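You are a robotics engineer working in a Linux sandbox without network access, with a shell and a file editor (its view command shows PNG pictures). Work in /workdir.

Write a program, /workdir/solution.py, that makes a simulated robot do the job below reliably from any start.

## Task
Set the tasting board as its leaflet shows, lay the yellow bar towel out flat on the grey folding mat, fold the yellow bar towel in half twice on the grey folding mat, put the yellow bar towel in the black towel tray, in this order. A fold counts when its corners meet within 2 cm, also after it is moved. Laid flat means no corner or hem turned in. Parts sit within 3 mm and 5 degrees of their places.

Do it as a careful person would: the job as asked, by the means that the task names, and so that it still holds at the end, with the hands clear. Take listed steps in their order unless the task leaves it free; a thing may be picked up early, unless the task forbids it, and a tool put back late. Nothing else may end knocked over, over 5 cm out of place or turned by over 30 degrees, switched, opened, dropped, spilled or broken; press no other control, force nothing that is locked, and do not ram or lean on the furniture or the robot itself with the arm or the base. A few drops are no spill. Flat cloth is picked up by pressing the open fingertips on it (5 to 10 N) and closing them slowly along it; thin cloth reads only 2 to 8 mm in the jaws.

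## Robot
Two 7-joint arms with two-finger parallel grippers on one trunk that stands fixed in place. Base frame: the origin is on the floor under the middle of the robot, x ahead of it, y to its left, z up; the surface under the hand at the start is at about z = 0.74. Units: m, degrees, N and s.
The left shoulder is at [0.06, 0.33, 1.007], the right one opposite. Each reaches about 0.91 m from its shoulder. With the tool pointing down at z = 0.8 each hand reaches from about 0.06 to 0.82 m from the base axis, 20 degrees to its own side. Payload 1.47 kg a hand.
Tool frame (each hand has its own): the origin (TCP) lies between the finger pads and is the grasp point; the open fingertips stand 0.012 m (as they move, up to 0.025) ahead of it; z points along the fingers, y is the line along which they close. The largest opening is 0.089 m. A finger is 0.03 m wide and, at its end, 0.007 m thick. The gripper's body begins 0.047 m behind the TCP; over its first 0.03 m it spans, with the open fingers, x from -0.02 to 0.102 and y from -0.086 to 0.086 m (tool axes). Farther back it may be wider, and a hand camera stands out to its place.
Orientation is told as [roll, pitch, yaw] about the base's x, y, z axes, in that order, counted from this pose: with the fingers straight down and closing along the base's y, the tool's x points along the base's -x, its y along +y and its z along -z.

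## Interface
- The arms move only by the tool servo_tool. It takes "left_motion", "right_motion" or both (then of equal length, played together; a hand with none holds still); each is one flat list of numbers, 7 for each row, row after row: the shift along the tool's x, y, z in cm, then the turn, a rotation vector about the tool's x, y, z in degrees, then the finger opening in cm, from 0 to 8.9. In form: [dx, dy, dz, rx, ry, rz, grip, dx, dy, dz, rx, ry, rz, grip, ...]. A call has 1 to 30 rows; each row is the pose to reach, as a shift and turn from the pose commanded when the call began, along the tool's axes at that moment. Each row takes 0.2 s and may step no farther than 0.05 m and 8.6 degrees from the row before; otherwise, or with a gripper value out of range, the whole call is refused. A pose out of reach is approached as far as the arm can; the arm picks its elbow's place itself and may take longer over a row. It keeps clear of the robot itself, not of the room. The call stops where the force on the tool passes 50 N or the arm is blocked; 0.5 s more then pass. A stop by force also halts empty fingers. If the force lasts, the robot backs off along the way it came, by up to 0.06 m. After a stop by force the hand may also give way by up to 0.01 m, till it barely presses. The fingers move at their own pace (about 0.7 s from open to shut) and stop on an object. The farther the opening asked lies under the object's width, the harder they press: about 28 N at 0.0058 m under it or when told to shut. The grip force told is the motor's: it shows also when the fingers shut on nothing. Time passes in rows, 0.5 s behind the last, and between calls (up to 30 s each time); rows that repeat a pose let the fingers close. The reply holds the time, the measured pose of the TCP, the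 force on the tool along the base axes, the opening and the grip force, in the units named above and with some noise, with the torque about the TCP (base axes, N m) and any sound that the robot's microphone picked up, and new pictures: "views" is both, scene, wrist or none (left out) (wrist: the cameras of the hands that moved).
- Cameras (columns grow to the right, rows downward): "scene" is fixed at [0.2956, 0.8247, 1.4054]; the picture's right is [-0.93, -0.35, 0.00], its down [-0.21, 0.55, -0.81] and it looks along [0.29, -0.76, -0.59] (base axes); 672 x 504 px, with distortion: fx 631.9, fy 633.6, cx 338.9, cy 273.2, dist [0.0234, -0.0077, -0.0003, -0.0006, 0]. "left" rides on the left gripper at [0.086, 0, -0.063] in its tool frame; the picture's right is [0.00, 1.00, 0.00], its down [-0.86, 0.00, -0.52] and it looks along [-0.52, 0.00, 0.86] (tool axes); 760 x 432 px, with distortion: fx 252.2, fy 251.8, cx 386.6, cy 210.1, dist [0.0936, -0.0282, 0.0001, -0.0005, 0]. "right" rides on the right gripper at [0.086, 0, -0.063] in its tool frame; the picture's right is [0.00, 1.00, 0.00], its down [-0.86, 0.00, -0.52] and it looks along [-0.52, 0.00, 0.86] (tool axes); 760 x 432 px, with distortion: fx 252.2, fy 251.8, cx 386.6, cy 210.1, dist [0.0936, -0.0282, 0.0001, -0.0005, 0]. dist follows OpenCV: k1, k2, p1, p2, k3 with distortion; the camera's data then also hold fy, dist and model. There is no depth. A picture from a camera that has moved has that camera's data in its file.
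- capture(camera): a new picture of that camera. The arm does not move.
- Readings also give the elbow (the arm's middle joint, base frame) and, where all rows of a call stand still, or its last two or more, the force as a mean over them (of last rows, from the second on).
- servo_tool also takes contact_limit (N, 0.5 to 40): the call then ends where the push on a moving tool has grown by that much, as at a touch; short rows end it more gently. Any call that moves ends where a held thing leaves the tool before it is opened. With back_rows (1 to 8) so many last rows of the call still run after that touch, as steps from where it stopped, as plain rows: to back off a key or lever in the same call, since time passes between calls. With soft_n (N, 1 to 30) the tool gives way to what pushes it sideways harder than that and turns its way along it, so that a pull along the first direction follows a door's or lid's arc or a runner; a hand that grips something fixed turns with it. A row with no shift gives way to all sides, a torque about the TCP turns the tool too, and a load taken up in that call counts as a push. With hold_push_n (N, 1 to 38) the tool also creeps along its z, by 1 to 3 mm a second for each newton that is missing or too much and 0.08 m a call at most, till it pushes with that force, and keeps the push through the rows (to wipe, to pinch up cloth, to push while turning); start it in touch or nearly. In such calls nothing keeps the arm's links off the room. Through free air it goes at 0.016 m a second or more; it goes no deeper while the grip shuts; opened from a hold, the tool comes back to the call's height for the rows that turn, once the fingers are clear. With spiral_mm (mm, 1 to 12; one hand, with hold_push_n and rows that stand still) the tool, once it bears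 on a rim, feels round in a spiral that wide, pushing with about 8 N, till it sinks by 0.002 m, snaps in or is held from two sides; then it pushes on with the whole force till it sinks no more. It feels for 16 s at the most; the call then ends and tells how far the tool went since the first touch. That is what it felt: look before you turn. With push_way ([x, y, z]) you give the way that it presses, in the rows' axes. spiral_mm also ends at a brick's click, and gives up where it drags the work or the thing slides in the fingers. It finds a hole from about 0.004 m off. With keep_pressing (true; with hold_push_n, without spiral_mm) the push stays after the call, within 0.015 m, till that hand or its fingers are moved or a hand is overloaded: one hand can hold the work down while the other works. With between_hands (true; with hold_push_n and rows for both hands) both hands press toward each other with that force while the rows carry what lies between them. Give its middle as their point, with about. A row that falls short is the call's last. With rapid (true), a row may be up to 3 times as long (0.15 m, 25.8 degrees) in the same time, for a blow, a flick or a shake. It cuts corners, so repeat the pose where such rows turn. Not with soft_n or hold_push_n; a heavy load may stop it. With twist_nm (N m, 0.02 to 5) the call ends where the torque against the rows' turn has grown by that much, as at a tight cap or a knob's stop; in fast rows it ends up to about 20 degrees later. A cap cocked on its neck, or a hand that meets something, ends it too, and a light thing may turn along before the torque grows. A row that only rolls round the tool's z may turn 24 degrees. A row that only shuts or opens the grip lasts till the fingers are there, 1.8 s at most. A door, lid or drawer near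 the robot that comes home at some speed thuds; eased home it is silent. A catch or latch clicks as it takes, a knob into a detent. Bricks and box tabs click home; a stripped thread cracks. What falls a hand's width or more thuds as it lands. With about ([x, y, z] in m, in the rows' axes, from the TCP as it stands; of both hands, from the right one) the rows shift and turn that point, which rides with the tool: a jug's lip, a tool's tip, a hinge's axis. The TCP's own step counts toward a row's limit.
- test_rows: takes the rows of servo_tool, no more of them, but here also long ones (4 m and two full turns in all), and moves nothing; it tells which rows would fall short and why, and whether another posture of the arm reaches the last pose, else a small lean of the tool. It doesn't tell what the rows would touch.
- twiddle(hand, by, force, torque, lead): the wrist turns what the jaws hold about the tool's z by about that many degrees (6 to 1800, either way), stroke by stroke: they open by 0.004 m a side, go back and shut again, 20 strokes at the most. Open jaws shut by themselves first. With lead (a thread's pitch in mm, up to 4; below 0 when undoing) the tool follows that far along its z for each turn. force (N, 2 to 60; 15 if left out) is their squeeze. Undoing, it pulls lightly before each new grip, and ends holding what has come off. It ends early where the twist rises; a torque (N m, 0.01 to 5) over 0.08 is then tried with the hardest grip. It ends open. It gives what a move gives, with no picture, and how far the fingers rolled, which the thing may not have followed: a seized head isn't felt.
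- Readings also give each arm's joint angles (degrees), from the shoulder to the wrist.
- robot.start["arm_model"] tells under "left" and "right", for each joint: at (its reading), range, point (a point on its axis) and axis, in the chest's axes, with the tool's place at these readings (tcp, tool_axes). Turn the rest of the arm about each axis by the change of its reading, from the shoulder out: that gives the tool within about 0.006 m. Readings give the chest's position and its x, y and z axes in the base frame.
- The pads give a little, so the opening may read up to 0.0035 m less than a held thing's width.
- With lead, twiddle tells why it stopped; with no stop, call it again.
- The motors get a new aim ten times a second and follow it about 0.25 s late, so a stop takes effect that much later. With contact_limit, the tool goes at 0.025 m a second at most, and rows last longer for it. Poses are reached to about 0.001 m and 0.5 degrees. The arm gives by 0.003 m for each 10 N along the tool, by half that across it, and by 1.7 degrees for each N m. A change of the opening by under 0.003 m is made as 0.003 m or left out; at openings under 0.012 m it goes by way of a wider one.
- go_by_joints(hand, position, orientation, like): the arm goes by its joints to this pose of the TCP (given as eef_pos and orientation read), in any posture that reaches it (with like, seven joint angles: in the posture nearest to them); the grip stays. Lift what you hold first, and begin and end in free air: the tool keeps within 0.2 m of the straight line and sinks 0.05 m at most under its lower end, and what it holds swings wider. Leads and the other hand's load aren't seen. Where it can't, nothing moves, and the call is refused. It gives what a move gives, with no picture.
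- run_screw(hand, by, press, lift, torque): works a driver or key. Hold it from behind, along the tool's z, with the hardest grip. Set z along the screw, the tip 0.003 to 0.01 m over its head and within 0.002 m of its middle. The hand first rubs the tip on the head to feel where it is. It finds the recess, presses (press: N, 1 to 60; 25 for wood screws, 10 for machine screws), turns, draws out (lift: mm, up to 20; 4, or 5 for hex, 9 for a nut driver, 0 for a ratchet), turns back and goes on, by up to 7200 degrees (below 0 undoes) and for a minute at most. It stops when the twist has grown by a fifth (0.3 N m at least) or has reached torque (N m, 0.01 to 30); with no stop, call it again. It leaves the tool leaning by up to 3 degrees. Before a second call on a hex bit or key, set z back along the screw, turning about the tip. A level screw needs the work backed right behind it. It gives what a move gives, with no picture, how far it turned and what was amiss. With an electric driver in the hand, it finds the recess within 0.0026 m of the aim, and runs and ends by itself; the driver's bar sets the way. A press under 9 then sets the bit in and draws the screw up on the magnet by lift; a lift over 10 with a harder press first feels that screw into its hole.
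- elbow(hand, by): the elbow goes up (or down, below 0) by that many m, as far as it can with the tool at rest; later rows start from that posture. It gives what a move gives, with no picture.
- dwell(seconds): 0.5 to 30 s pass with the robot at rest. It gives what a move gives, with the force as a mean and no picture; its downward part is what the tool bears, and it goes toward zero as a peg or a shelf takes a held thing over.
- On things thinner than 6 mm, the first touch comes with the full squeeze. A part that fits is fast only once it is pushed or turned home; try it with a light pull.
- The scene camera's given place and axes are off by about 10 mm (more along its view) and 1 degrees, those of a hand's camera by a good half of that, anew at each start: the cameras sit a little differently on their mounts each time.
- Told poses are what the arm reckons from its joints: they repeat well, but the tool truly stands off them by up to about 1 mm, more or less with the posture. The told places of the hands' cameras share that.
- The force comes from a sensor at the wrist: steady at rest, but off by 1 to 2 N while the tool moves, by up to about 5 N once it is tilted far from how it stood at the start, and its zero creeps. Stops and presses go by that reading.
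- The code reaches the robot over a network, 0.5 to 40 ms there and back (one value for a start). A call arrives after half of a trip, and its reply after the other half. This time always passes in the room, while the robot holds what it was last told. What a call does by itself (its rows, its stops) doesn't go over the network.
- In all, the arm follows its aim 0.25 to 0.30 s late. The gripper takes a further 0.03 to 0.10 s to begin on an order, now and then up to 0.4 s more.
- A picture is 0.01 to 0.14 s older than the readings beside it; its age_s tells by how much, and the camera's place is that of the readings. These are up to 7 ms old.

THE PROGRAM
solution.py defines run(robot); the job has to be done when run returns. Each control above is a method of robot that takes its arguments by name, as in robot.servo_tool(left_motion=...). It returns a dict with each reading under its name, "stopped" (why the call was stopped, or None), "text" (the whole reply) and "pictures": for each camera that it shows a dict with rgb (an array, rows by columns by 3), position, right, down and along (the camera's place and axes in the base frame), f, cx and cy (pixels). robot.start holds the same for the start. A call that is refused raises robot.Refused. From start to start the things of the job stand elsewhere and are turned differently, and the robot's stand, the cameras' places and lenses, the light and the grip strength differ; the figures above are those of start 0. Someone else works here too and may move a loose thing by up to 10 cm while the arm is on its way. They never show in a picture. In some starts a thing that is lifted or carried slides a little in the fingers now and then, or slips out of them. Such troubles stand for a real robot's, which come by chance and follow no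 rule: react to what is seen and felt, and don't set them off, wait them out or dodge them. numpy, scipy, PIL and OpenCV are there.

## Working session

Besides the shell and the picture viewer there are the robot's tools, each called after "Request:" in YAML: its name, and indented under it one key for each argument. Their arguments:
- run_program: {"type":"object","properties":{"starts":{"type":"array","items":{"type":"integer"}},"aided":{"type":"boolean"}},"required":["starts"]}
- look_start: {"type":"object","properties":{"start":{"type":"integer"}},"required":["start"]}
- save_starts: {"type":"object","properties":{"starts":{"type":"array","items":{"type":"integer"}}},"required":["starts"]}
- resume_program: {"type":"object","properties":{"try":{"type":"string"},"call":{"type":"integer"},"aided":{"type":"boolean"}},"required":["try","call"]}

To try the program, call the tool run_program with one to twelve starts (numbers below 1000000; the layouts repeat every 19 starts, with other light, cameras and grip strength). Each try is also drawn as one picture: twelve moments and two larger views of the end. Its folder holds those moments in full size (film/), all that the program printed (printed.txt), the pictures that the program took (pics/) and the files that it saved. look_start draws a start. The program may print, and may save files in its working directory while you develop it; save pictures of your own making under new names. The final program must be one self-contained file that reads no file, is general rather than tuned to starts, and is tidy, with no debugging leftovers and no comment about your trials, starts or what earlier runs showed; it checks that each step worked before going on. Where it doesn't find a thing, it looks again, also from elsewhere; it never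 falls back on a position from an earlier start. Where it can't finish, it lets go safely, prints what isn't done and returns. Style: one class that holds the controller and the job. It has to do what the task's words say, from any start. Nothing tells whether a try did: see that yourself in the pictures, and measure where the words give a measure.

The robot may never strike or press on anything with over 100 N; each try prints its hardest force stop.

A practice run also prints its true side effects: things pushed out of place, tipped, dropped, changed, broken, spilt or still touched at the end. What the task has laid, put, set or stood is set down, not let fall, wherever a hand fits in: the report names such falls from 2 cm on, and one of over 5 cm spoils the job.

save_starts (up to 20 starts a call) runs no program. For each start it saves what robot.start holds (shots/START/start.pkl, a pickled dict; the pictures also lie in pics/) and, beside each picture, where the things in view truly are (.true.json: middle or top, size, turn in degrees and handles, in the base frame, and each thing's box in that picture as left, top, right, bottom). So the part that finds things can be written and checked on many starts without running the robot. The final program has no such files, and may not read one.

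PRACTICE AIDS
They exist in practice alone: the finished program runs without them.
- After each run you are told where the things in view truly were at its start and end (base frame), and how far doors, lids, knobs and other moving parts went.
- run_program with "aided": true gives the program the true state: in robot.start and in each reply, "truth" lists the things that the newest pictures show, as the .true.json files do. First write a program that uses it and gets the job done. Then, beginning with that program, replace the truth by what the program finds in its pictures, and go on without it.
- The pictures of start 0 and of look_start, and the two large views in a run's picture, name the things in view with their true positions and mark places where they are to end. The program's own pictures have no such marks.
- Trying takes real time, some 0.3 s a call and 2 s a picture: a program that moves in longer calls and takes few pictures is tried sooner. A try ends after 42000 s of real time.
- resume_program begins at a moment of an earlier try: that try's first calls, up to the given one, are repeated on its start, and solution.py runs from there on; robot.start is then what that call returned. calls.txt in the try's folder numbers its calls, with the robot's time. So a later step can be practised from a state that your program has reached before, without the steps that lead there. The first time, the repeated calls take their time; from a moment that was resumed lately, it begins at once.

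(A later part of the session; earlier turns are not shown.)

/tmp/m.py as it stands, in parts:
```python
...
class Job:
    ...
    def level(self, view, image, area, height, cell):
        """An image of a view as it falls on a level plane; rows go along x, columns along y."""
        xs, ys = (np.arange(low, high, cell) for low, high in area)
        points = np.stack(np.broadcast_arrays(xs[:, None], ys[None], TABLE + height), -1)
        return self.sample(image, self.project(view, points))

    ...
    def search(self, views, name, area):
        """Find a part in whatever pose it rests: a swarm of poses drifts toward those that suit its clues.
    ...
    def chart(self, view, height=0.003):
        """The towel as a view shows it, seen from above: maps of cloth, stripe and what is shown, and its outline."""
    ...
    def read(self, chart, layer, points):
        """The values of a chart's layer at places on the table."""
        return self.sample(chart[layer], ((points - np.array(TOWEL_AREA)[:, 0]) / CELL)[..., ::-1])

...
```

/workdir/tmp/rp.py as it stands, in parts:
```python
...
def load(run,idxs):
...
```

```bash
cd /workdir && cat dev/x.py; cat tmp/lev2.py; cat tmp/pics.py; cat tmp/x.sh; cat tmp/mk.sh
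```

```text
# helpers for aided experiments
KNOWN={}
def T(tag='',cam='scene'):
    out=j.robot.r.capture(camera=cam); j.robot.save('capture',{'camera':cam},out)
    for t in out['truth']: KNOWN[t['name']]=t
    t=KNOWN['yellow bar towel']; c=np.array(t['own_corners'])
    d=[norm(c[a]-c[b]) for a,b in ((0,1),(3,2),(0,3),(1,2),(0,2),(1,3))]
    log('#%d %s'%(j.robot.n-1,tag),str(np.round(c*1000).astype(int).tolist()).replace(' ',''),'top',int(t['top_z']*1000),'open',t['lies_open'],'d',*[int(x*1000) for x in d],'w %.1f %.1f'%(j.width(LEFT)*1000,j.width(RIGHT)*1000))
    return c
import glob,os
def pick(first,options):
    "the option for this run, by the number of run folders"
    n=max(int(os.path.basename(d)[:3]) for d in glob.glob('/workdir/runs/[0-9]*'))
    if not os.path.basename(os.getcwd()).startswith('%03d'%n): n+=1
    P=options[(n-first)%len(options)]; log('P',n,P); return P
import pickle
def restore(run,idx):
    "take over what the job knew at a capture of an earlier try"
    j.__dict__.update(pickle.load(open('/workdir/runs/%s/rec/state_%04d.pkl'%(run,idx),'rb')))
START=int(os.getcwd().split('start')[-1]) if 'start' in os.getcwd() else 0
def quick():
    "to the flat towel, without setting the board"
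    j.travel({RIGHT: REST[RIGHT]}); j.survey([]); Job.set_board=lambda s:s.survey([]); j.make_room(); j.find_tray(); j.calibrate_right()

def S(tag,way):
    "top half's offset from the bottom half, along and to the left of a heading; and within halves"
    out=j.robot.r.capture(camera='scene'); j.robot.save('capture',{'camera':'scene'},out)
    for t in out['truth']: KNOWN[t['name']]=t
    c=np.array(KNOWN['yellow bar towel']['own_corners']); m=c.mean(0); R=np.c_[unit(way),unit(way+90)]
    r=(c-m)[:,:2]@R*1000
    tr=KNOWN.get('black towel tray',{}).get('centre',[0,0])
    log('#%d S %s'%(j.robot.n-1,tag),np.round(m*1000).astype(int),'al',np.round(r[:,0]).astype(int),'lat',np.round(r[:,1]).astype(int),'z',np.round((c[:,2]-TABLE)*1000).astype(int),'max',int(norm(c[:,None]-c,axis=2).max()*1000),'w %.1f %.1f'%(j.width(LEFT)*1000,j.width(RIGHT)*1000),'F',np.round(j.reading['left_force'],1),'tray',tr[:2])
    return r
def Z(tag):
    out=j.robot.r.capture(camera='scene'); j.robot.save('capture',{'camera':'scene'},out)
    c=np.array([t for t in out['truth'] if 'own_corners' in t and 'towel' in t['name']][0]['own_corners'])
    log('#%d Z %s'%(j.robot.n-1,tag),str(np.round((c-(0,0,TABLE))*1000).astype(int).tolist()).replace(' ',''),'d',*[int(norm(c[a]-c[b])*1000) for a,b in ((0,1),(3,2),(0,3),(1,2),(0,2),(1,3))])
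    return c
def logged_tow():
    tow=Job.tow
    def towing(s,way,knots):
        plain=Job.sweep
        def sweep(s,ways,**kw):
            (hand,poses),=ways.items()
            for k in range(0,len(poses),20):
                ok=plain(s,{hand:poses[k:k+20]},**{**kw,'rest':1}); S('tow',90)
            return ok
        Job.sweep=sweep
        try: return tow(s,way,knots)
        finally: Job.sweep=plain
    Job.tow=towing
def hemof(chart):
    middle,size,turn=cv2.minAreaRect(chart['rim'].astype(np.float32)); way=90+wrap(turn+90*(size[1]>size[0])-90,180)
    return middle+max(size)/2*unit(way),way
def second():
    chart=j.see_towel(vec(FOLD_X + 0.07, j.towel_place()[1]),.006)
    chart=j.fold(j.fold_across,chart,(BREADTH/2,LENGTH),(BREADTH/2,LENGTH/2)); S('folded',90); return chart
def filmed(hand=LEFT):
    "a wrist picture after each call"
    plain=Job.play
    def play(s,steps,**kw):
        ok=plain(s,steps,**kw); keep=s.reading; s.look(hand); s.reading=keep; log('   w %.1f F'%(s.width(LEFT)*1000),np.round(s.reading['left_force'],1),'tq',np.round(s.reading['left_ft_torque'],2)); return ok
    Job.play=play
    return lambda: setattr(Job,'play',plain)
def cycle(nip=.06,off=0,roll2=19.5,rise=.007,height=.02,lean0=-5,drag=.015,force=10,thin=0,pull=.03):
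    self=j; hem,way=hemof(j.chart(j.look_down(LEFT,vec(FOLD_X + 0.07, j.towel_place()[1]+.03),1.0),.01))
    def fingers(width, up, roll=None):
        width = max(width, 0.005)
        thick = np.interp(width, (0.005, 0.013, 0.03), (0.004, 0.0045, 0.0038))-thin
        if roll: thick=(width+.007)*unit(roll)[1]
        roll = np.degrees(np.arcsin(thick / (width + 0.007)))
        ahead, down = width / 2 * unit(roll)
        point = vec(*hem + (ahead - nip) * unit(way)+off*unit(way-90), TABLE + thick + up - down)
        return tipped(point, way + 90, stretching(LEFT, hem) - roll * unit(way), width)
    span = nip + 0.01
    self.travel({LEFT: fingers(span, 0.08)}, grip=span)
    hem = self.edge(self.see_close(LEFT, 0.008), hem, way + 180)
    self.go(LEFT, fingers(span, 0.025))
    self.feel(LEFT, fingers(span, -0.02), 2)
    up = self.told[LEFT][2] - fingers(span, 0)[2]
    self.play({LEFT: [(fingers(width, up), width) for width in (span, span, *np.linspace(span, .013, 10),.013)]}, hold_push_n=force)
    if roll2>20: self.go(LEFT,fingers(.013,rise,roll2),rest=1)
    self.play({LEFT: [(fingers(width, rise,roll2), width) for width in (.013, .013, 0, 0, 0)]}); w=j.width(LEFT)
    tool = matrix(self.told[LEFT]); rear = (tool[:3, 3] + tool[:3, 2] * tip_length(0))[:2]+pull*unit(way)
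    self.go(LEFT, tipped(vec(*rear,TABLE+.03),way+90,-16*unit(way)), pace=0.008, rest=1)
    def f(width, up, back=0):
        lean = np.interp(width, (0.013, 0.05), (lean0, 20))
        point = vec(*rear + (width / 2 - back) * unit(way), TABLE + up + width / 2 * unit(lean)[1])
        return tipped(point, self.told[LEFT][3], stretching(LEFT, rear) + lean * unit(way), width)
    self.go(LEFT, f(0, height), pace=0.01)
    self.play({LEFT: [(f(width, height), width) for width in (0, *np.linspace(0.013, 0.05, 7), 0.05)]})
    self.feel(LEFT, f(0.05, -.005), 2)
    up = self.told[LEFT][2] - f(0.05, 0)[2]
    self.play(self.steps({LEFT: [f(0.05, up, drag)]}, pace=0.004), hold_push_n=3)
    self.go(LEFT, self.shifted(LEFT, up=0.08), pace=0.02); S('w%.1f'%(w*1000),90)
FOLDED={466:307,473:305,463:290,465:324,462:294,457:322,461:326,464:329,469:304,451:302}
def stow_test(film=True):
    restore('148_start%d'%START,FOLDED[START])
    chart=j.see_towel(vec(FOLD_X + 0.07, j.towel_place()[1]),.01); hem,way=hemof(chart); S('before',90)
    stop=filmed() if film else lambda:0
    j.take_hems(hem,way); S('nip',90)
    way=j.tow(way,j.course(hem-NIP*unit(way))); S('towed',90); j.set_hems(way); stop(); S('end',90); j.look(LEFT)
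def side(tip):
    j.travel({LEFT:aim(tip+(-.04,.04),.81,270,(0,-30))},clear=.86,grip=OPEN); j.look(LEFT)
def pat(tip,inward,depth=.012,force=5,secs=0,to=None):
    yaw=easy_yaw(LEFT,tip)+wrap(inward+90-easy_yaw(LEFT,tip),180)
    def f(d,up): xy=tip+d*unit(inward); return tipped(vec(*xy,TABLE+.004+up),yaw,stretching(LEFT,xy),0)
    j.travel({LEFT:f(depth,.06)},grip=0,clear=.86); j.go(LEFT,f(depth,.03),pace=.02); j.feel(LEFT,f(depth,-.01),2); up=j.told[LEFT][2]-f(depth,0)[2]
    if secs: j.play({LEFT:[(j.told[LEFT],0)]*int(secs*5)},hold_push_n=force)
    if to is not None: j.play(j.steps({LEFT:[f(to,up+.002)]},pace=.005))
    j.go(LEFT,j.shifted(LEFT,up=.07),pace=.02); S('pat %s %s %s up %.1f'%(depth,force,to,up*1000),90)
def creep(along,across,shift,secs,force):
    chart=j.see_towel(j.tray[:2,3],.012); c=j.quad(chart)[1]; p=beside(c,along,across,0)[:2]
    def f(d,up): xy=p+d*unit(c['long']); return tipped(vec(*xy,TABLE+.004+up),180,stretching(LEFT,xy),0)
    j.travel({LEFT:f(0,.06)},grip=0,clear=.86); j.go(LEFT,f(0,.03),pace=.02); j.feel(LEFT,f(0,-.01),2); up=j.told[LEFT][2]-f(0,0)[2]; S('touch',90)
    for a,b in ((0,.5),(.5,1)):
        j.play({LEFT:[(f(d*shift,up),0) for d in np.linspace(a,b,int(secs*2.5)+1)[1:]]},hold_push_n=force); S('crept',90)
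    j.go(LEFT,j.shifted(LEFT,up=.07),pace=.02); S('creep %s up %.1f'%((along,across,shift,secs,force),up*1000),90)
def D(tag):
    out=j.robot.r.capture(camera='scene'); j.robot.save('capture',{'camera':'scene'},out)
    t=[t for t in out['truth'] if 'own_corners' in t and 'towel' in t['name']]
    if t: log('#%d D'%(j.robot.n-1),tag,np.round(np.array(t[0]['own_corners'])*1000).astype(int).tolist(),'top',int(t[0]['top_z']*1000),'hand',np.round(j.pose(LEFT)[:3]*1000))
def blunt(tag=''):
    chart=j.see_towel(j.towel_place()); q=j.quad(chart)
    log('BLUNT',tag,vec(*[c['blunt'] for c in q])*1000,j.misfit(chart,BREADTH,LENGTH)*1000,'tip',q[0]['tip']); return chart,q
def roll(corner,start=.02,dist=.06,force=3,back=True):
    inward=diagonal(corner); hand=LEFT
    yaw=easy_yaw(hand,corner['tip'])+wrap(inward+90-easy_yaw(hand,corner['tip']),180)
    f=lambda depth,up: tipped(vec(*corner['tip']+depth*unit(inward),TABLE+up),yaw,(0,0))
    j.travel({**REST,hand:f(start-.02,.06)},grip=0); j.go(hand,f(start-.02,.02),pace=.02); j.feel(hand,f(start,-.008),2)
    up=j.told[hand][2]-f(0,0)[2]; D('down')
    j.play(j.steps({hand:[f(start+dist,up)]},pace=.005),hold_push_n=force); D('rolled'); j.look(LEFT)
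    if back: j.play(j.steps({hand:[f(start-.005,up)]},pace=.005),hold_push_n=force); D('back')
    j.go(hand,j.shifted(hand,up=.06),pace=.02)
def free(corner,across=True,extra=.025,lift=.05,span=.034,inw=.03):
    inward=diagonal(corner); hand=LEFT; u=unit(inward)
    easy=easy_yaw(hand,corner['tip']); yaw=easy+wrap(inward+(0 if across else 90)-easy,180)
    spot={hand:(corner['tip']+(corner['blunt']+extra)*u,yaw)}
    j.clear_way(hand); j.hover(spot,span); j.gather(spot,span,5); D('pinched')
    p=j.shifted(hand)
    j.go(hand,j.shifted(hand,.01*u,lift),pace=.012,rest=3); D('lifted'); j.look(LEFT)
    j.go(hand,p+(*inw*u,0,0,0,0),pace=.008,rest=1); D('lowered'); j.look(LEFT)
    j.go(hand,p,pace=.006,rest=1); D('back')
    j.release({hand:None if across else inward+180},span); D('released')
def holding(run,idx,yaws):
    restore(run,idx)
    for h in HANDS: j.told[h]=unmatrix(j.tool(h),yaws[h]); j.grip[h]=0
def rel(mode,up=0,lean=0,span=.04):
    out={h:135*SIDE[h] for h in HANDS}
    if mode=='high':
        j.move({h:[j.shifted(h,up=up)] for h in HANDS},pace=.01,rest=1); j.release(out)
    if mode=='lean':
        def f(h,w):
            return tipped(P0[h]+w/2*vec(*unit(out[h])*unit(lean)[0],unit(lean)[1]),j.told[h][3],lean*unit(out[h]),w)
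        P0={h:j.told[h][:3]-(0,0,tip_length(0)-up) for h in HANDS}
        j.move({h:[f(h,0)] for h in HANDS},rest=1)
        j.play({h:[(f(h,w),w) for w in (0,.013,.025,.04,.05,.05,.05)] for h in HANDS}); D('open')
        j.move({h:[j.shifted(h,up=.08)] for h in HANDS},pace=.02)
    if mode=='drag':
        for h in HANDS: j.feel(h,j.shifted(h,up=-.02),2)
        j.work_fingers({h:out[h]+180 for h in HANDS},(0,0,*np.linspace(.013,span,5),span),hold_push_n=3); D('open')
        j.play(j.steps({h:[j.shifted(h,(span-.005)*unit(out[h]))] for h in HANDS},pace=.005),hold_push_n=3); D('back')
        j.move({h:[j.shifted(h,up=.08)] for h in HANDS},pace=.02)
    D('released')
import sys,re
exec(open('tmp/rp.py').read())
# levelled pictures at fixed places: lev2.py x0,x1,y0,y1 cell cols run:idx,idx ...
a=[float(v) for v in sys.argv[1].split(',')]; cell=float(sys.argv[2]); n=int(sys.argv[3]); tiles=[]
for spec in sys.argv[4:]:
    r,idx=spec.split(':'); r=glob.glob('runs/%s*'%r)[0][5:]
    for i in map(int,idx.split(',')):
        j,(v,)=load(r,[i]); im=j.level(v,v['rgb'],(a[:2],a[2:]),.005,cell)[::-1,::-1].astype(np.uint8).copy()
        for x in np.arange(.2,.9,.05): 
            k=int((a[1]-x)/cell); im[k:k+1,::6]=(255,0,0) if k>0 else im[k:k+1,::6]
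        for y in np.arange(-.5,.6,.05):
            k=int((a[3]-y)/cell); im[::6,k:k+1]=(255,0,0) if k>0 else im[::6,k:k+1]
        cv2.putText(im,'%s #%d'%(r[:3]+'/'+r.split('start')[1],i),(5,14),0,.45,(0,0,255),1); tiles.append(im)
while len(tiles)%n: tiles.append(tiles[0]*0)
cv2.imwrite('tmp/a.png',np.vstack([np.hstack(tiles[i:i+n]) for i in range(0,len(tiles),n)])[...,::-1])
import sys,glob,pickle,cv2,numpy as np
# pics.py out cols scale crop|- dir:idx,idx ...
out,cols,sc,crop=sys.argv[1],int(sys.argv[2]),float(sys.argv[3]),sys.argv[4]; ims=[]
for a in sys.argv[5:]:
    d,ix=a.split(':')
    for i in ix.split(','):
        n,kw,o=pickle.load(open(glob.glob('/workdir/runs/%s/rec/%04d*'%(d,int(i)))[0],'rb')); im=o['pictures'][kw['camera']]['rgb'][:,:,::-1]
        if crop!='-': c=list(map(int,crop.split(','))); im=im[c[1]:c[3],c[0]:c[2]]
        im=cv2.resize(im,None,fx=sc,fy=sc,interpolation=cv2.INTER_CUBIC if sc>1 else cv2.INTER_AREA); cv2.putText(im,d.split('t')[-1]+' #'+i,(4,16),0,.5,(0,0,255),1); ims.append(im)
H=max(i.shape[0] for i in ims);W=max(i.shape[1] for i in ims); o=np.zeros(((len(ims)+cols-1)//cols*H,cols*W,3),np.uint8)
for k,i in enumerate(ims): o[k//cols*H:k//cols*H+i.shape[0],k%cols*W:k%cols*W+i.shape[1]]=i
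cv2.imwrite(out,o)
# x.sh < trial text : makes solution.py
cd /workdir; { printf "import sys; sys.path.insert(0,'/workdir/dev')\nimport dbg  # %s\nTEXT=r'''\n" "$(cat src/*.py dev/x.py | md5sum | cut -c1-8)"; cat; printf "'''\ndef run(robot): dbg.trial(robot,TEXT)\n"; } > solution.py
# stub that runs src/ with recording; the checksum tells versions apart
cd /workdir; cat src/*.py > /tmp/m.py; python tmp/lint.py || exit 1
printf "import sys; sys.path.insert(0,'/workdir/dev')\nimport dbg  # %s\ndef run(robot): dbg.launch(robot)\n" "$(md5sum < /tmp/m.py | cut -c1-8)" > solution.py
```

```bash
cd /workdir && for s in 517 521 518; do echo "=== $s"; f=runs/176_start$s/log.txt; n=$(grep -n "middles" $f | head -1 | cut -d: -f1); sed -n "$((n-3)),$((n+34))p" $f | cut -c1-220; done; cat runs/176_start517/printed.txt | tail -3; ls runs/176_start517
```

```text
=== 517
  t1032 flat? blunt [2.172 1.308 0.624 2.037] misfit [ 1.896 -1.73  -0.169 -0.195  9.572]
#515 look left [[330,-404,741],[597,-412,749],[613,-5,742],[341,6,742]] top 749 open 1.0 d 267 272 410 407 489 490
#516 look right [[330,-404,741],[597,-412,749],[613,-5,742],[341,6,742]] top 749 open 1.0 d 267 272 410 407 489 490
  t1037 middles {'left': array([0.476, 0.01 ]), 'right': array([ 0.465, -0.405])}
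  t1054 gather [2.3, 2.3]
#527 look right [[481,-416,742],[490,-409,751],[486,-4,750],[486,-3,742]] top 758 open 0.53 d 14 8 413 405 412 406
  t1071 FOLD [-2.452 -1.048  3.167 12.167  2.387]
#530 look left [[481,-416,742],[490,-409,751],[486,-4,750],[486,-3,742]] top 758 open 0.53 d 14 8 413 405 412 406
  t1087 lifter 3.38 2.3
  t1106 clasp 2.7
#547 look left [[481,-402,948],[486,-373,946],[487,-97,750],[486,-97,742]] top 951 open 0.37 d 29 8 368 338 363 343
  t1126 goal [487.982 -98.657] 173.619
#557 look right [[490,-98,746],[492,-103,744],[488,-96,744],[487,-96,741]] top 770 open 0.26 d 5 3 6 8 3 9
  t1152 FOLD [-0.795 -6.672  4.676  2.913  4.518]
  t1152 in tray size [144.119 217.951] 285.28
#561 look left [[490,-98,746],[492,-103,744],[488,-96,744],[487,-96,741]] top 770 open 0.26 d 5 3 6 8 3 9
#563 look left [[490,-98,746],[492,-103,744],[488,-96,744],[487,-96,741]] top 770 open 0.26 d 5 3 6 8 3 9
  t1172 nip 8.2
  t1174 nip 7.4
  t1176 hems [427.871 -93.004] 91.848 11.0 7.4
  t1190 towed 87.299 7.0
  t1196 set 7.455
#580 look left [[789,349,748],[790,346,747],[788,349,746],[784,347,745]] top 776 open 0.27 d 3 4 6 3 2 6
#582 look left [[789,349,748],[790,346,747],[788,349,746],[784,347,745]] top 776 open 0.27 d 3 4 6 3 2 6
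#584 look left [[789,349,748],[790,346,747],[788,349,746],[784,347,745]] top 776 open 0.27 d 3 4 6 3 2 6
  t1209 in tray size [198.257 451.164] 579.48
#587 look right [[789,349,748],[790,346,747],[788,349,746],[784,347,745]] top 776 open 0.27 d 3 4 6 3 2 6
  t1214 flat? blunt [ 2.728  5.556 -0.808  4.284] misfit [-129.154 -216.606 -123.299 -211.64     2.522]
  t1214 corners [(array([0.797, 0.35 ]), 1.0), (array([0.783, 0.168]), 0.91), (array([0.653, 0.361]), 0.39), (array([0.653, 0.361]), 0.39), (array([0.658, 0.166]), 0.37), (array([0.658, 0.166]), 0.37)]
  t1214 fetch
  t1233 gather [2.3]
#602 look right [[310,26,744],[499,-86,743],[658,-54,741],[572,-23,745]] top 770 open 0.36 d 219 91 266 162 357 96
#604 look right [[310,26,744],[499,-86,743],[658,-54,741],[572,-23,745]] top 770 open 0.36 d 219 91 266 162 357 96
  t1258 flat? blunt [12.765  6.378  3.451 16.627] misfit [  96.035 -291.39    64.637 -309.131    4.457]
  t1258 corners [(array([0.309, 0.026]), 0.9), (array([0.309, 0.026]), 0.9), (array([ 0.658, -0.058]), 0.39), (array([ 0.658, -0.058]), 0.39), (array([ 0.606, -0.161]), 0.38), (array([ 0.606, -0.161]), 0.38)]
  t1258 pair {'worth': np.float64(0.3232911619922507), 'hem': 'long', 'order': ('left', 'right'), 'draw': array([-0.,  0.]), 'short': None, 'yaws': {'left': (np.float64(180.0), np.float64(225.0)), 'right': (np.float64(-1
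#608 look left [[310,26,744],[499,-86,743],[658,-54,741],[572,-23,745]] top 770 open 0.36 d 219 91 266 162 357 96
  t1268 corner left [0.309 0.026] [array([0.31 , 0.025])]
=== 521
  t475 flat? blunt [ 1.312  2.726 -0.102  3.445] misfit [-0.599 -4.22  -0.126 -2.348  9.613]
#280 look left [[279,-410,741],[546,-414,750],[552,-9,743],[284,0,742]] top 750 open 0.99 d 267 268 410 405 485 490
#281 look right [[279,-410,741],[546,-414,750],[552,-9,743],[284,0,742]] top 750 open 0.99 d 267 268 410 405 485 490
  t480 middles {'left': array([0.418, 0.006]), 'right': array([ 0.413, -0.407])}
  t496 gather [3.2, 2.4]
#292 look right [[480,-430,743],[490,-424,751],[484,-21,752],[485,-18,744]] top 758 open 0.52 d 14 8 412 403 409 406
  t514 FOLD [-2.853 -3.037 -1.157  9.338  5.177]
#295 look left [[480,-430,743],[490,-424,751],[484,-21,752],[485,-18,744]] top 758 open 0.52 d 14 8 412 403 409 406
  t529 lifter 1.38 2.7
  t548 clasp 2.7
#312 look left [[477,-402,951],[485,-353,945],[484,-108,752],[484,-104,744]] top 957 open 0.35 d 50 8 362 311 355 320
  t568 goal [ 484.68  -105.055] 174.901
#322 look right [[483,-99,751],[478,-102,746],[485,-105,743],[485,-104,741]] top 777 open 0.26 d 7 2 11 8 10 8
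  t594 FOLD [-3.331 -4.096  2.832 -1.034  4.793]
  t594 in tray size [142.209 216.734] 281.28
#326 look left [[483,-99,751],[478,-102,746],[485,-105,743],[485,-104,741]] top 777 open 0.26 d 7 2 11 8 10 8
#328 look left [[483,-99,751],[478,-102,746],[485,-105,743],[485,-104,741]] top 777 open 0.26 d 7 2 11 8 10 8
  t615 nip 12.0
  t616 nip 12.4
  t618 nip 11.6
  t620 hems [ 423.086 -101.206] 94.086 15.0 11.6
  t633 towed 88.702 3.2
  t638 set 7.755
#344 look left [[736,347,745],[727,350,749],[720,51,741],[723,39,741]] top 781 open 0.41 d 10 12 308 299 296 311
  t646 in tray size [150.082 346.823] 463.96
#347 look right [[736,347,745],[727,350,749],[720,51,741],[723,39,741]] top 781 open 0.41 d 10 12 308 299 296 311
  t650 flat? blunt [-0.112 14.082  5.538  0.754] misfit [-133.507  -67.051 -135.952  -88.597    9.823]
  t650 corners [(array([0.58 , 0.052]), 1.0), (array([0.743, 0.345]), 1.0), (array([0.606, 0.373]), 0.4), (array([0.606, 0.373]), 0.4), (array([0.704, 0.005]), 0.39), (array([0.704, 0.005]), 0.39)]
  t650 pair {'worth': np.float64(0.0970658808239299), 'hem': 'short', 'order': ('left', 'right'), 'draw': array([-0.,  0.]), 'short': 'right', 'yaws': {'left': (np.float64(309.60643768310547), np.float64(225.0)), 'right'
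#355 look right [[730,320,746],[722,323,749],[696,45,741],[699,24,741]] top 780 open 0.41 d 9 21 297 279 277 299
  t666 flat? blunt [-0.    11.399  8.601 -1.399] misfit [-133.169  -80.556 -135.651  -87.002    7.227]
  t666 corners [(array([0.735, 0.319]), 1.0), (array([0.553, 0.031]), 0.86), (array([0.6  , 0.352]), 0.4), (array([0.6  , 0.352]), 0.4), (array([ 0.676, -0.007]), 0.38), (array([ 0.676, -0.007]), 0.38)]
  t666 fetch
  t684 gather [2.4]
#370 look right [[543,-84,741],[556,-48,750],[408,-155,751],[364,-147,755]] top 784 open 0.37 d 39 44 190 182 152 216
  t707 board moved?
#372 look left [[543,-84,741],[556,-48,750],[408,-155,751],[364,-147,755]] top 784 open 0.37 d 39 44 190 182 152 216
#375 look left [[543,-84,741],[556,-48,750],[408,-155,751],[364,-147,755]] top 784 open 0.37 d 39 44 190 182 152 216
=== 518
  t470 flat? blunt [2.727 1.313 1.313 2.744] misfit [ 0.049 -3.471 -1.071  0.528  9.947]
#280 look left [[236,-392,741],[500,-389,748],[504,17,742],[235,20,742]] top 750 open 1.0 d 264 269 412 406 488 487
#281 look right [[236,-392,741],[500,-389,748],[504,17,742],[235,20,742]] top 750 open 1.0 d 264 269 412 406 488 487
  t474 middles {'left': array([0.37 , 0.031]), 'right': array([ 0.368, -0.383])}
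  t490 gather [2.9, 2.9]
#292 look right [[479,-407,744],[489,-397,750],[485,7,750],[488,5,741]] top 758 open 0.51 d 15 9 412 404 414 402
  t509 FOLD [-2.01  -3.324 -3.444 15.514  5.524]
#295 look left [[479,-407,744],[489,-397,750],[485,7,750],[488,5,741]] top 758 open 0.51 d 15 9 412 404 414 402
  t525 lifter 1.18 2.3
  t544 clasp 2.0
  t554 clasp 2.3
#317 look left [[481,-380,929],[485,-351,926],[481,-64,750],[484,-66,741]] top 937 open 0.39 d 29 9 365 336 363 339
  t574 goal [483.085 -65.061] 173.617
#327 look right [[485,-80,746],[483,-104,748],[482,-64,749],[484,-66,741]] top 768 open 0.28 d 24 8 14 40 16 38
  t601 FOLD [-2.963 -5.228  5.954 10.394  7.572]
  t601 in tray size [144. 218.] 297.36
#331 look left [[485,-80,746],[483,-104,748],[482,-64,749],[484,-66,741]] top 768 open 0.28 d 24 8 14 40 16 38
#333 look left [[485,-80,746],[483,-104,748],[482,-64,749],[484,-66,741]] top 768 open 0.28 d 24 8 14 40 16 38
  t620 nip 5.2
  t622 hems [424. -59.] 90.0 7.0 4.9
  t635 towed 88.817 4.9
  t640 set 9.355
#347 look left [[684,395,752],[685,376,753],[681,409,751],[677,405,745]] top 773 open 0.27 d 19 8 14 33 14 31
  t647 in tray size [146.95  215.671] 295.32
#349 look left [[684,395,752],[685,376,753],[681,409,751],[677,405,745]] top 773 open 0.27 d 19 8 14 33 14 31
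#351 look left [[684,395,752],[685,376,753],[681,409,751],[677,405,745]] top 773 open 0.27 d 19 8 14 33 14 31
#353 look left [[684,395,752],[685,376,753],[681,409,751],[677,405,745]] top 773 open 0.27 d 19 8 14 33 14 31
#355 look left [[684,395,752],[685,376,753],[681,409,751],[677,405,745]] top 773 open 0.27 d 19 8 14 33 14 31
#357 look left [[684,395,752],[685,376,753],[681,409,751],[677,405,745]] top 773 open 0.27 d 19 8 14 33 14 31
Not done: lay the towel out, fold the towel twice, put the towel in the tray (the towel does not lie flat).
calls.txt
film
film.png
log.txt
main.py
pics
printed.txt
rec
solution.py
```

```bash
cd /workdir && cat tmp/rp.py; cat > tmp/ch.py <<'E'
import sys
exec(open('tmp/rp.py').read())
# ch.py height run:idx,... -> picture + chart
h=float(sys.argv[1]); tiles=[]
for spec in sys.argv[2:]:
    r,idx=spec.split(':')
    for i in map(int,idx.split(',')):
        j,(v,)=load(r,[i]); c=j.chart(v,h)
        im=j.level(v,v['rgb'],TOWEL_AREA,h,CELL).astype(np.uint8).copy()
        if c is not None:
            rim=c['cloth']&~ndimage.binary_erosion(c['cloth']); im[rim]=(255,0,0)
            print(r,i,c['whole'],np.sort(cv2.minAreaRect(c['rim'].astype(np.float32))[1])*1000,c['middle'])
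        im=im[::-1,::-1].copy(); im=cv2.resize(im,None,fx=432/im.shape[0],fy=432/im.shape[0],interpolation=cv2.INTER_AREA)
        tiles.append(np.hstack([v['rgb'].astype(np.uint8),im]))
cv2.imwrite('tmp/a.png',np.vstack(tiles)[...,::-1])
E
python tmp/ch.py .012 176_start517:580,582,584
```

```text
import pickle,glob,numpy as np
np.set_printoptions(precision=3,suppress=True,linewidth=200)
src=''.join(open(f).read() for f in sorted(glob.glob('/workdir/src/*.py')))
g={}; exec(src,g); globals().update(g); Job.note=lambda s,*a:print(*a)
class R: pass
def load(run,idxs):
    d='/workdir/runs/'+run; r=R(); r.start=pickle.load(open(glob.glob(d+'/rec/0000*')[0],'rb'))[2]; j=Job(r); views=[]
    j.__dict__.update(pickle.load(open(d+'/rec/state_%04d.pkl'%idxs[-1],'rb')))
    for i in idxs:
        k=i
        while not any(w in glob.glob(d+'/rec/%04d*'%k)[0] for w in('servo','joints','elbow','start.')): k-=1
        j.reading=pickle.load(open(glob.glob(d+'/rec/%04d*'%k)[0],'rb'))[2]
        n,kw,o=pickle.load(open(glob.glob(d+'/rec/%04d*'%i)[0],'rb')); v=j.view(o['pictures'][kw['camera']],kw['camera']); v['truth']=o.get('truth'); views.append(v)
    return j,views
176_start517 580 False [476.884 538.387] [0.433 0.389]
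176_start517 582 False [562. 666.] [0.373 0.397]
176_start517 584 True [198.257 451.164] [0.352 0.517]
```

View /workdir/tmp/a.png

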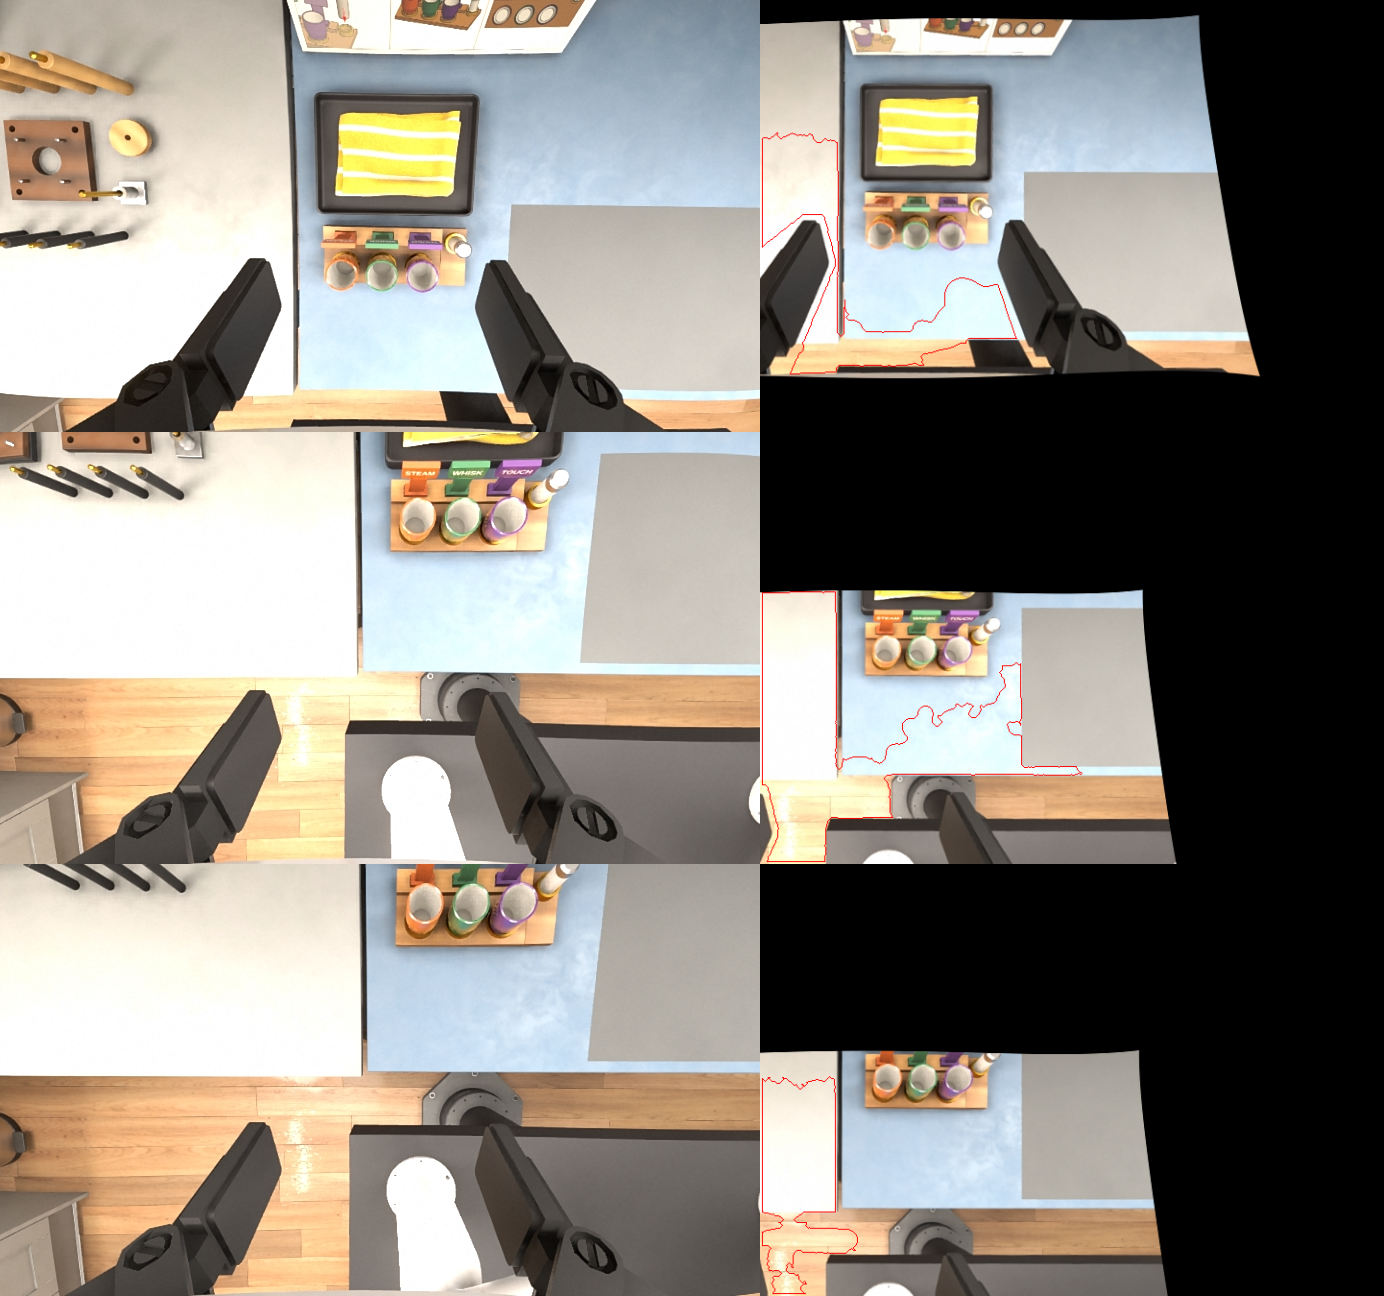

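```bash
cd /workdir && nproc; grep -n "TOWEL_AREA\|^CELL\|MAT_TO_EDGE =\|^NIP\|^TRAIL\|^FOLD_X" src/10_things.py; ls tmp/*.py | tr '\n' ' '; python tmp/pics.py tmp/a.png 3 0.85 - 176_start521:322,326,328 176_start518:295,317,327,331,333,347
```

```text
2
23:MAT_TO_EDGE = 0.19      # From the middle of the mat to the table's front edge.
101:FOLD_X = 0.36           # How far ahead the first fold comes to lie, so that both hands can work at its ends.
102:TRAIL = 0.09            # The folded towel follows the hand like a trailer of this length.
103:NIP = 0.045             # How far inside its hems the folded towel is pinned, so that all layers can buckle.
104:TOWEL_AREA, CELL = ((0.1, 1.0), (-0.7, 0.6)), 0.002
tmp/60_old.py tmp/70_straddle.py tmp/after.py tmp/b.py tmp/bl.py tmp/board_share.py tmp/c1.py tmp/c2.py tmp/c3.py tmp/c4.py tmp/calls.py tmp/ch.py tmp/cl.py tmp/ds.py tmp/e.py tmp/e1.py tmp/e2.py tmp/e3.py tmp/e4.py tmp/e5.py tmp/ed.py tmp/final.py tmp/final_v1.py tmp/g1.py tmp/g2.py tmp/g3.py tmp/g4.py tmp/g5.py tmp/j.py tmp/j1.py tmp/jt.py tmp/lay.py tmp/ld.py tmp/leaf.py tmp/lev.py tmp/lev2.py tmp/lint.py tmp/meas.py tmp/mont.py tmp/mv.py tmp/pics.py tmp/reg.py tmp/reg2.py tmp/reg3.py tmp/rp.py tmp/scene_tray.py tmp/show.py tmp/sk.py tmp/ss.py tmp/st.py tmp/st2.py tmp/st3.py tmp/stages.py tmp/t1.py tmp/t10.py tmp/t11.py tmp/t12.py tmp/t2.py tmp/t3.py tmp/t4.py tmp/t5.py tmp/t6.py tmp/t7.py tmp/t8.py tmp/t9.py tmp/tab.py tmp/tag.py tmp/tops.py tmp/tr.py tmp/trail.py tmp/v1.py tmp/zc.py 
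```

View /workdir/tmp/a.png

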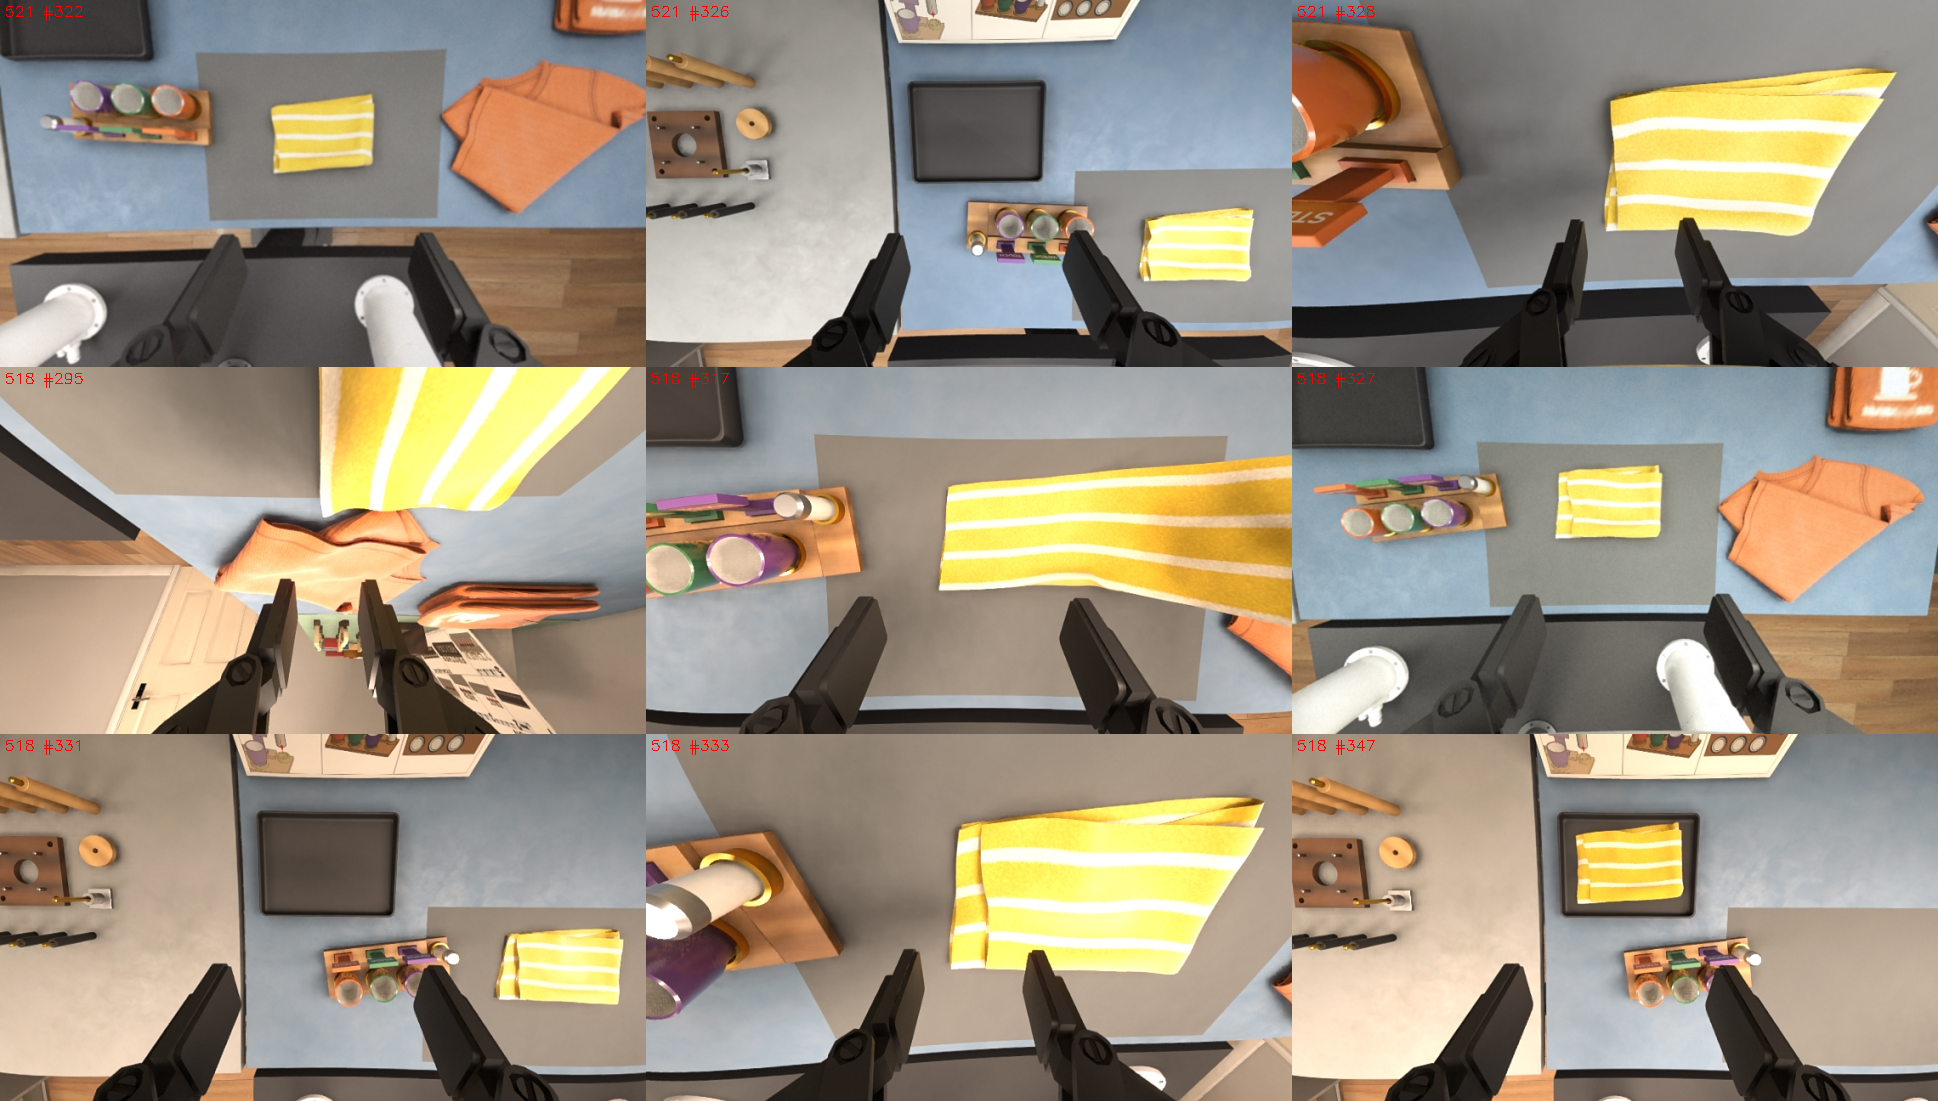

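```bash
cd /workdir && cat > tmp/cs.py <<'E'
import glob,re,json,numpy as np
np.set_printoptions(precision=1,suppress=True,linewidth=200)
for d in sorted(glob.glob('runs/1[4-9]*_start*')):
    try: L=open(d+'/log.txt').read().split('\n')
    except: continue
    if int(d[5:8])<148: continue
    s=int(d.split('start')[1]); cl=[]; lif=None; out=None
    for i,l in enumerate(L):
        if ' lifter ' in l: lif=l.split()[2:]; cl=[]
        if ' clasp ' in l: cl.append(l.split()[2])
        if ' goal ' in l:
            def C(k):
                m=re.search(r'(\[\[.*\]\])',L[k]); return np.array(json.loads(m.group(1))) if m else None
            c=C(i-1); f=next((k for k in range(i,len(L)) if 'FOLD' in L[k]),None)
            if f is None: continue
            e=C(f-1); nips=[x.split()[2] for x in L[f:f+12] if ' nip ' in x]
            if c is not None and e is not None: print(d[5:8],s,'L%2d'%(s%19),'lift',lif,'clasp',cl,'z',c[:2,2],'A-D',(e[0]-e[3])[:2],'B-D',(e[1]-e[3])[:2],'max',int(np.linalg.norm(e[:,None]-e,axis=2).max()),'nip',nips)
            else: print(d[5:8],s,'L%2d'%(s%19),'lift',lif,'clasp',cl,'nip',nips)
E
python tmp/cs.py | tr -d "'"
```

```text
148 451 L14 lift [1.78, 2.4] clasp [2.8] z [950 945] A-D [-2 -2] B-D [-11  -6] max 17 nip []
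148 457 L 1 lift [0.88, 2.7] clasp [2.7] z [954 953] A-D [-1  9] B-D [-5  7] max 17 nip []
148 460 L 4 lift [-0.42, 1.9] clasp [2.2] z [965 927] A-D [-10  24] B-D [0 3] max 26 nip []
148 461 L 5 lift [2.48, 2.4] clasp [2.4] z [941 937] A-D [  1 -11] B-D [  2 -12] max 16 nip []
148 462 L 6 lift [1.78, 2.4] clasp [2.7] z [947 944] A-D [8 2] B-D [ 9 -2] max 15 nip []
148 463 L 7 lift [0.98, 3.0] clasp [3.0] z [952 952] A-D [-6  7] B-D [-7  4] max 12 nip []
148 464 L 8 lift [1.48, 2.3] clasp [2.7] z [946 943] A-D [-3  6] B-D [-5  0] max 10 nip []
148 465 L 9 lift [1.48, 2.4] clasp [3.7] z [946 942] A-D [ 2 -1] B-D [-1 -5] max 11 nip []
148 466 L10 lift [1.48, 2.3] clasp [2.9] z [948 945] A-D [-4  0] B-D [-6 -5] max 8 nip []
148 466 L10 lift [1.18, 2.9] clasp [2.9] z [757 748] A-D [ 0 22] B-D [-1 14] max 22 nip []
148 469 L13 lift [0.88, 2.0] clasp [3.1] z [949 944] A-D [2 3] B-D [-4 -3] max 13 nip []
148 473 L17 lift [2.48, 2.4] clasp [2.8] z [947 946] A-D [ 3 -1] B-D [ 0 -4] max 11 nip []
154 468 L12 lift [0.78, 2.5] clasp [2.7] z [947 943] A-D [-3  2] B-D [-11  -4] max 16 nip [4.7]
154 474 L18 lift [0.68, 2.9] clasp [2.9] z [949 949] A-D [-4  4] B-D [-7  2] max 9 nip [7.5]
154 475 L 0 lift [1.88, 2.7] clasp [2.7] z [951 949] A-D [-1  1] B-D [-2 -1] max 9 nip [6.1]
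154 476 L 1 lift [1.78, 2.3] clasp [2.9] z [946 944] A-D [-2  4] B-D [-7 -2] max 15 nip [4.8]
154 477 L 2 lift [3.18, 2.3] clasp [2.7] z [946 946] A-D [ 1 -3] B-D [ 4 -3] max 7 nip [6.3]
154 478 L 3 lift [2.18, 2.4] clasp [3.2] z [942 938] A-D [ 1 -7] B-D [ 1 -8] max 11 nip [6.0]
154 479 L 4 lift [0.88, 2.8] clasp [2.8] z [951 947] A-D [-1 -1] B-D [-2 -1] max 9 nip [4.8]
154 480 L 5 lift [1.58, 2.4] clasp [2.4] z [938 933] A-D [  9 -14] B-D [ 10 -17] max 20 nip [6.9]
154 481 L 6 lift [0.68, 2.4] clasp [2.9] z [949 941] A-D [ 0 -3] B-D [ -3 -14] max 19 nip [6.7]
154 486 L11 lift [1.98, 2.4] clasp [2.8] z [950 947] A-D [-2  3] B-D [-3 -4] max 11 nip [7.6]
154 489 L14 lift [1.28, 2.3] clasp [2.9] z [954 955] A-D [-1  4] B-D [-5  4] max 14 nip [7.5]
154 490 L15 lift [1.98, 2.4] clasp [2.8] z [941 939] A-D [0 0] B-D [-1 -7] max 9 nip [4.8]
165 491 L16 lift [1.08, 2.3] clasp [2.8] z [953 951] A-D [-3  8] B-D [-5  5] max 12 nip [8.5, 8.5, 8.5]
165 492 L17 lift [1.68, 2.7] clasp [2.7] z [952 945] A-D [-4  3] B-D [-6 -5] max 14 nip [8.4, 8.4, 8.4]
165 493 L18 lift [2.58, 2.9] clasp [2.9] z [953 953] A-D [-3 -2] B-D [-5 -4] max 8 nip [8.1, 8.1, 7.5]
165 494 L 0 lift [1.28, 2.7] clasp [2.7] z [943 944] A-D [-3  1] B-D [ 1 -4] max 7 nip [7.7]
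165 495 L 1 lift [0.68, 2.0] clasp [2.9] z [955 946] A-D [-3  6] B-D [-5  5] max 9 nip [7.9, 7.9, 7.6]
165 497 L 3 lift [1.28, 2.8] clasp [2.8] z [954 952] A-D [-3  0] B-D [-6 -1] max 7 nip [8.0, 8.0, 8.0]
165 498 L 4 lift [0.88, 2.5] clasp [2.7] z [952 945] A-D [-3  0] B-D [-8 -5] max 12 nip [7.5]
165 499 L 5 lift [1.28, 2.7] clasp [2.4] z [943 942] A-D [ -3 -10] B-D [ -5 -12] max 13 nip [8.8, 8.2, 8.8]
165 500 L 6 lift [0.78, 2.9] clasp [2.9] z [947 943] A-D [-3 -1] B-D [ -5 -10] max 21 nip [7.9, 7.6]
165 501 L 7 lift [2.18, 2.3] clasp [2.6] z [946 944] A-D [ 1 -5] B-D [-1 -7] max 7 nip [6.9]
165 502 L 8 lift [2.38, 2.9] clasp [2.9] z [950 949] A-D [-2  2] B-D [-2 -2] max 5 nip [7.9, 7.9, 7.9]
173 496 L 2 lift [2.58, 2.4] clasp [2.8] z [946 944] A-D [-2  4] B-D [ 2 -2] max 7 nip [8.4, 7.6]
174 460 L 4 lift [0.58, 2.2] clasp [3.3] z [944 940] A-D [0 5] B-D [ 0 -6] max 11 nip [5.9]
176 478 L 3 lift [1.88, 2.8] clasp [2.8] z [949 945] A-D [-2 -5] B-D [-5 -6] max 15 nip [7.2]
176 480 L 5 lift [1.28, 2.8] clasp [2.4] z [942 938] A-D [  4 -13] B-D [  4 -17] max 19 nip [8.0, 8.0, 7.6]
176 492 L17 lift [1.88, 2.4] clasp [2.7] z [945 941] A-D [0 0] B-D [-3 -5] max 13 nip [8.1, 7.6]
176 501 L 7 lift [1.68, 2.3] clasp [2.6] z [947 944] A-D [-3  5] B-D [-4  2] max 10 nip [7.6]
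176 513 L 0 lift [1.18, 2.4] clasp [2.4] z [961 953] A-D [-3  6] B-D [-7  3] max 10 nip [8.1, 7.2]
176 514 L 1 lift [0.68, 2.1] clasp [2.8] z [947 943] A-D [-4  5] B-D [-10  -1] max 15 nip [8.0, 8.0, 8.0]
176 516 L 3 lift [0.38, 2.5] clasp [2.7] z [948 947] A-D [-5  5] B-D [-9  1] max 12 nip [8.0, 8.0, 7.5]
176 517 L 4 lift [3.38, 2.3] clasp [2.7] z [948 946] A-D [ 3 -2] B-D [ 5 -7] max 9 nip [8.2, 7.4]
176 518 L 5 lift [1.18, 2.3] clasp [2.0, 2.3] z [929 926] A-D [  1 -14] B-D [ -1 -38] max 40 nip [5.2]
176 519 L 6 lift [1.28, 2.7] clasp [2.7] z [951 950] A-D [-1  1] B-D [ 1 -1] max 6 nip [8.4, 8.4, 7.6]
176 520 L 7 lift [2.68, 2.3] clasp [2.9] z [946 945] A-D [-3  0] B-D [-3 -7] max 11 nip [7.9, 7.9, 8.5]
176 521 L 8 lift [1.38, 2.7] clasp [2.7] z [951 945] A-D [-2  5] B-D [-7  2] max 11 nip [12.0, 12.4, 11.6]
```

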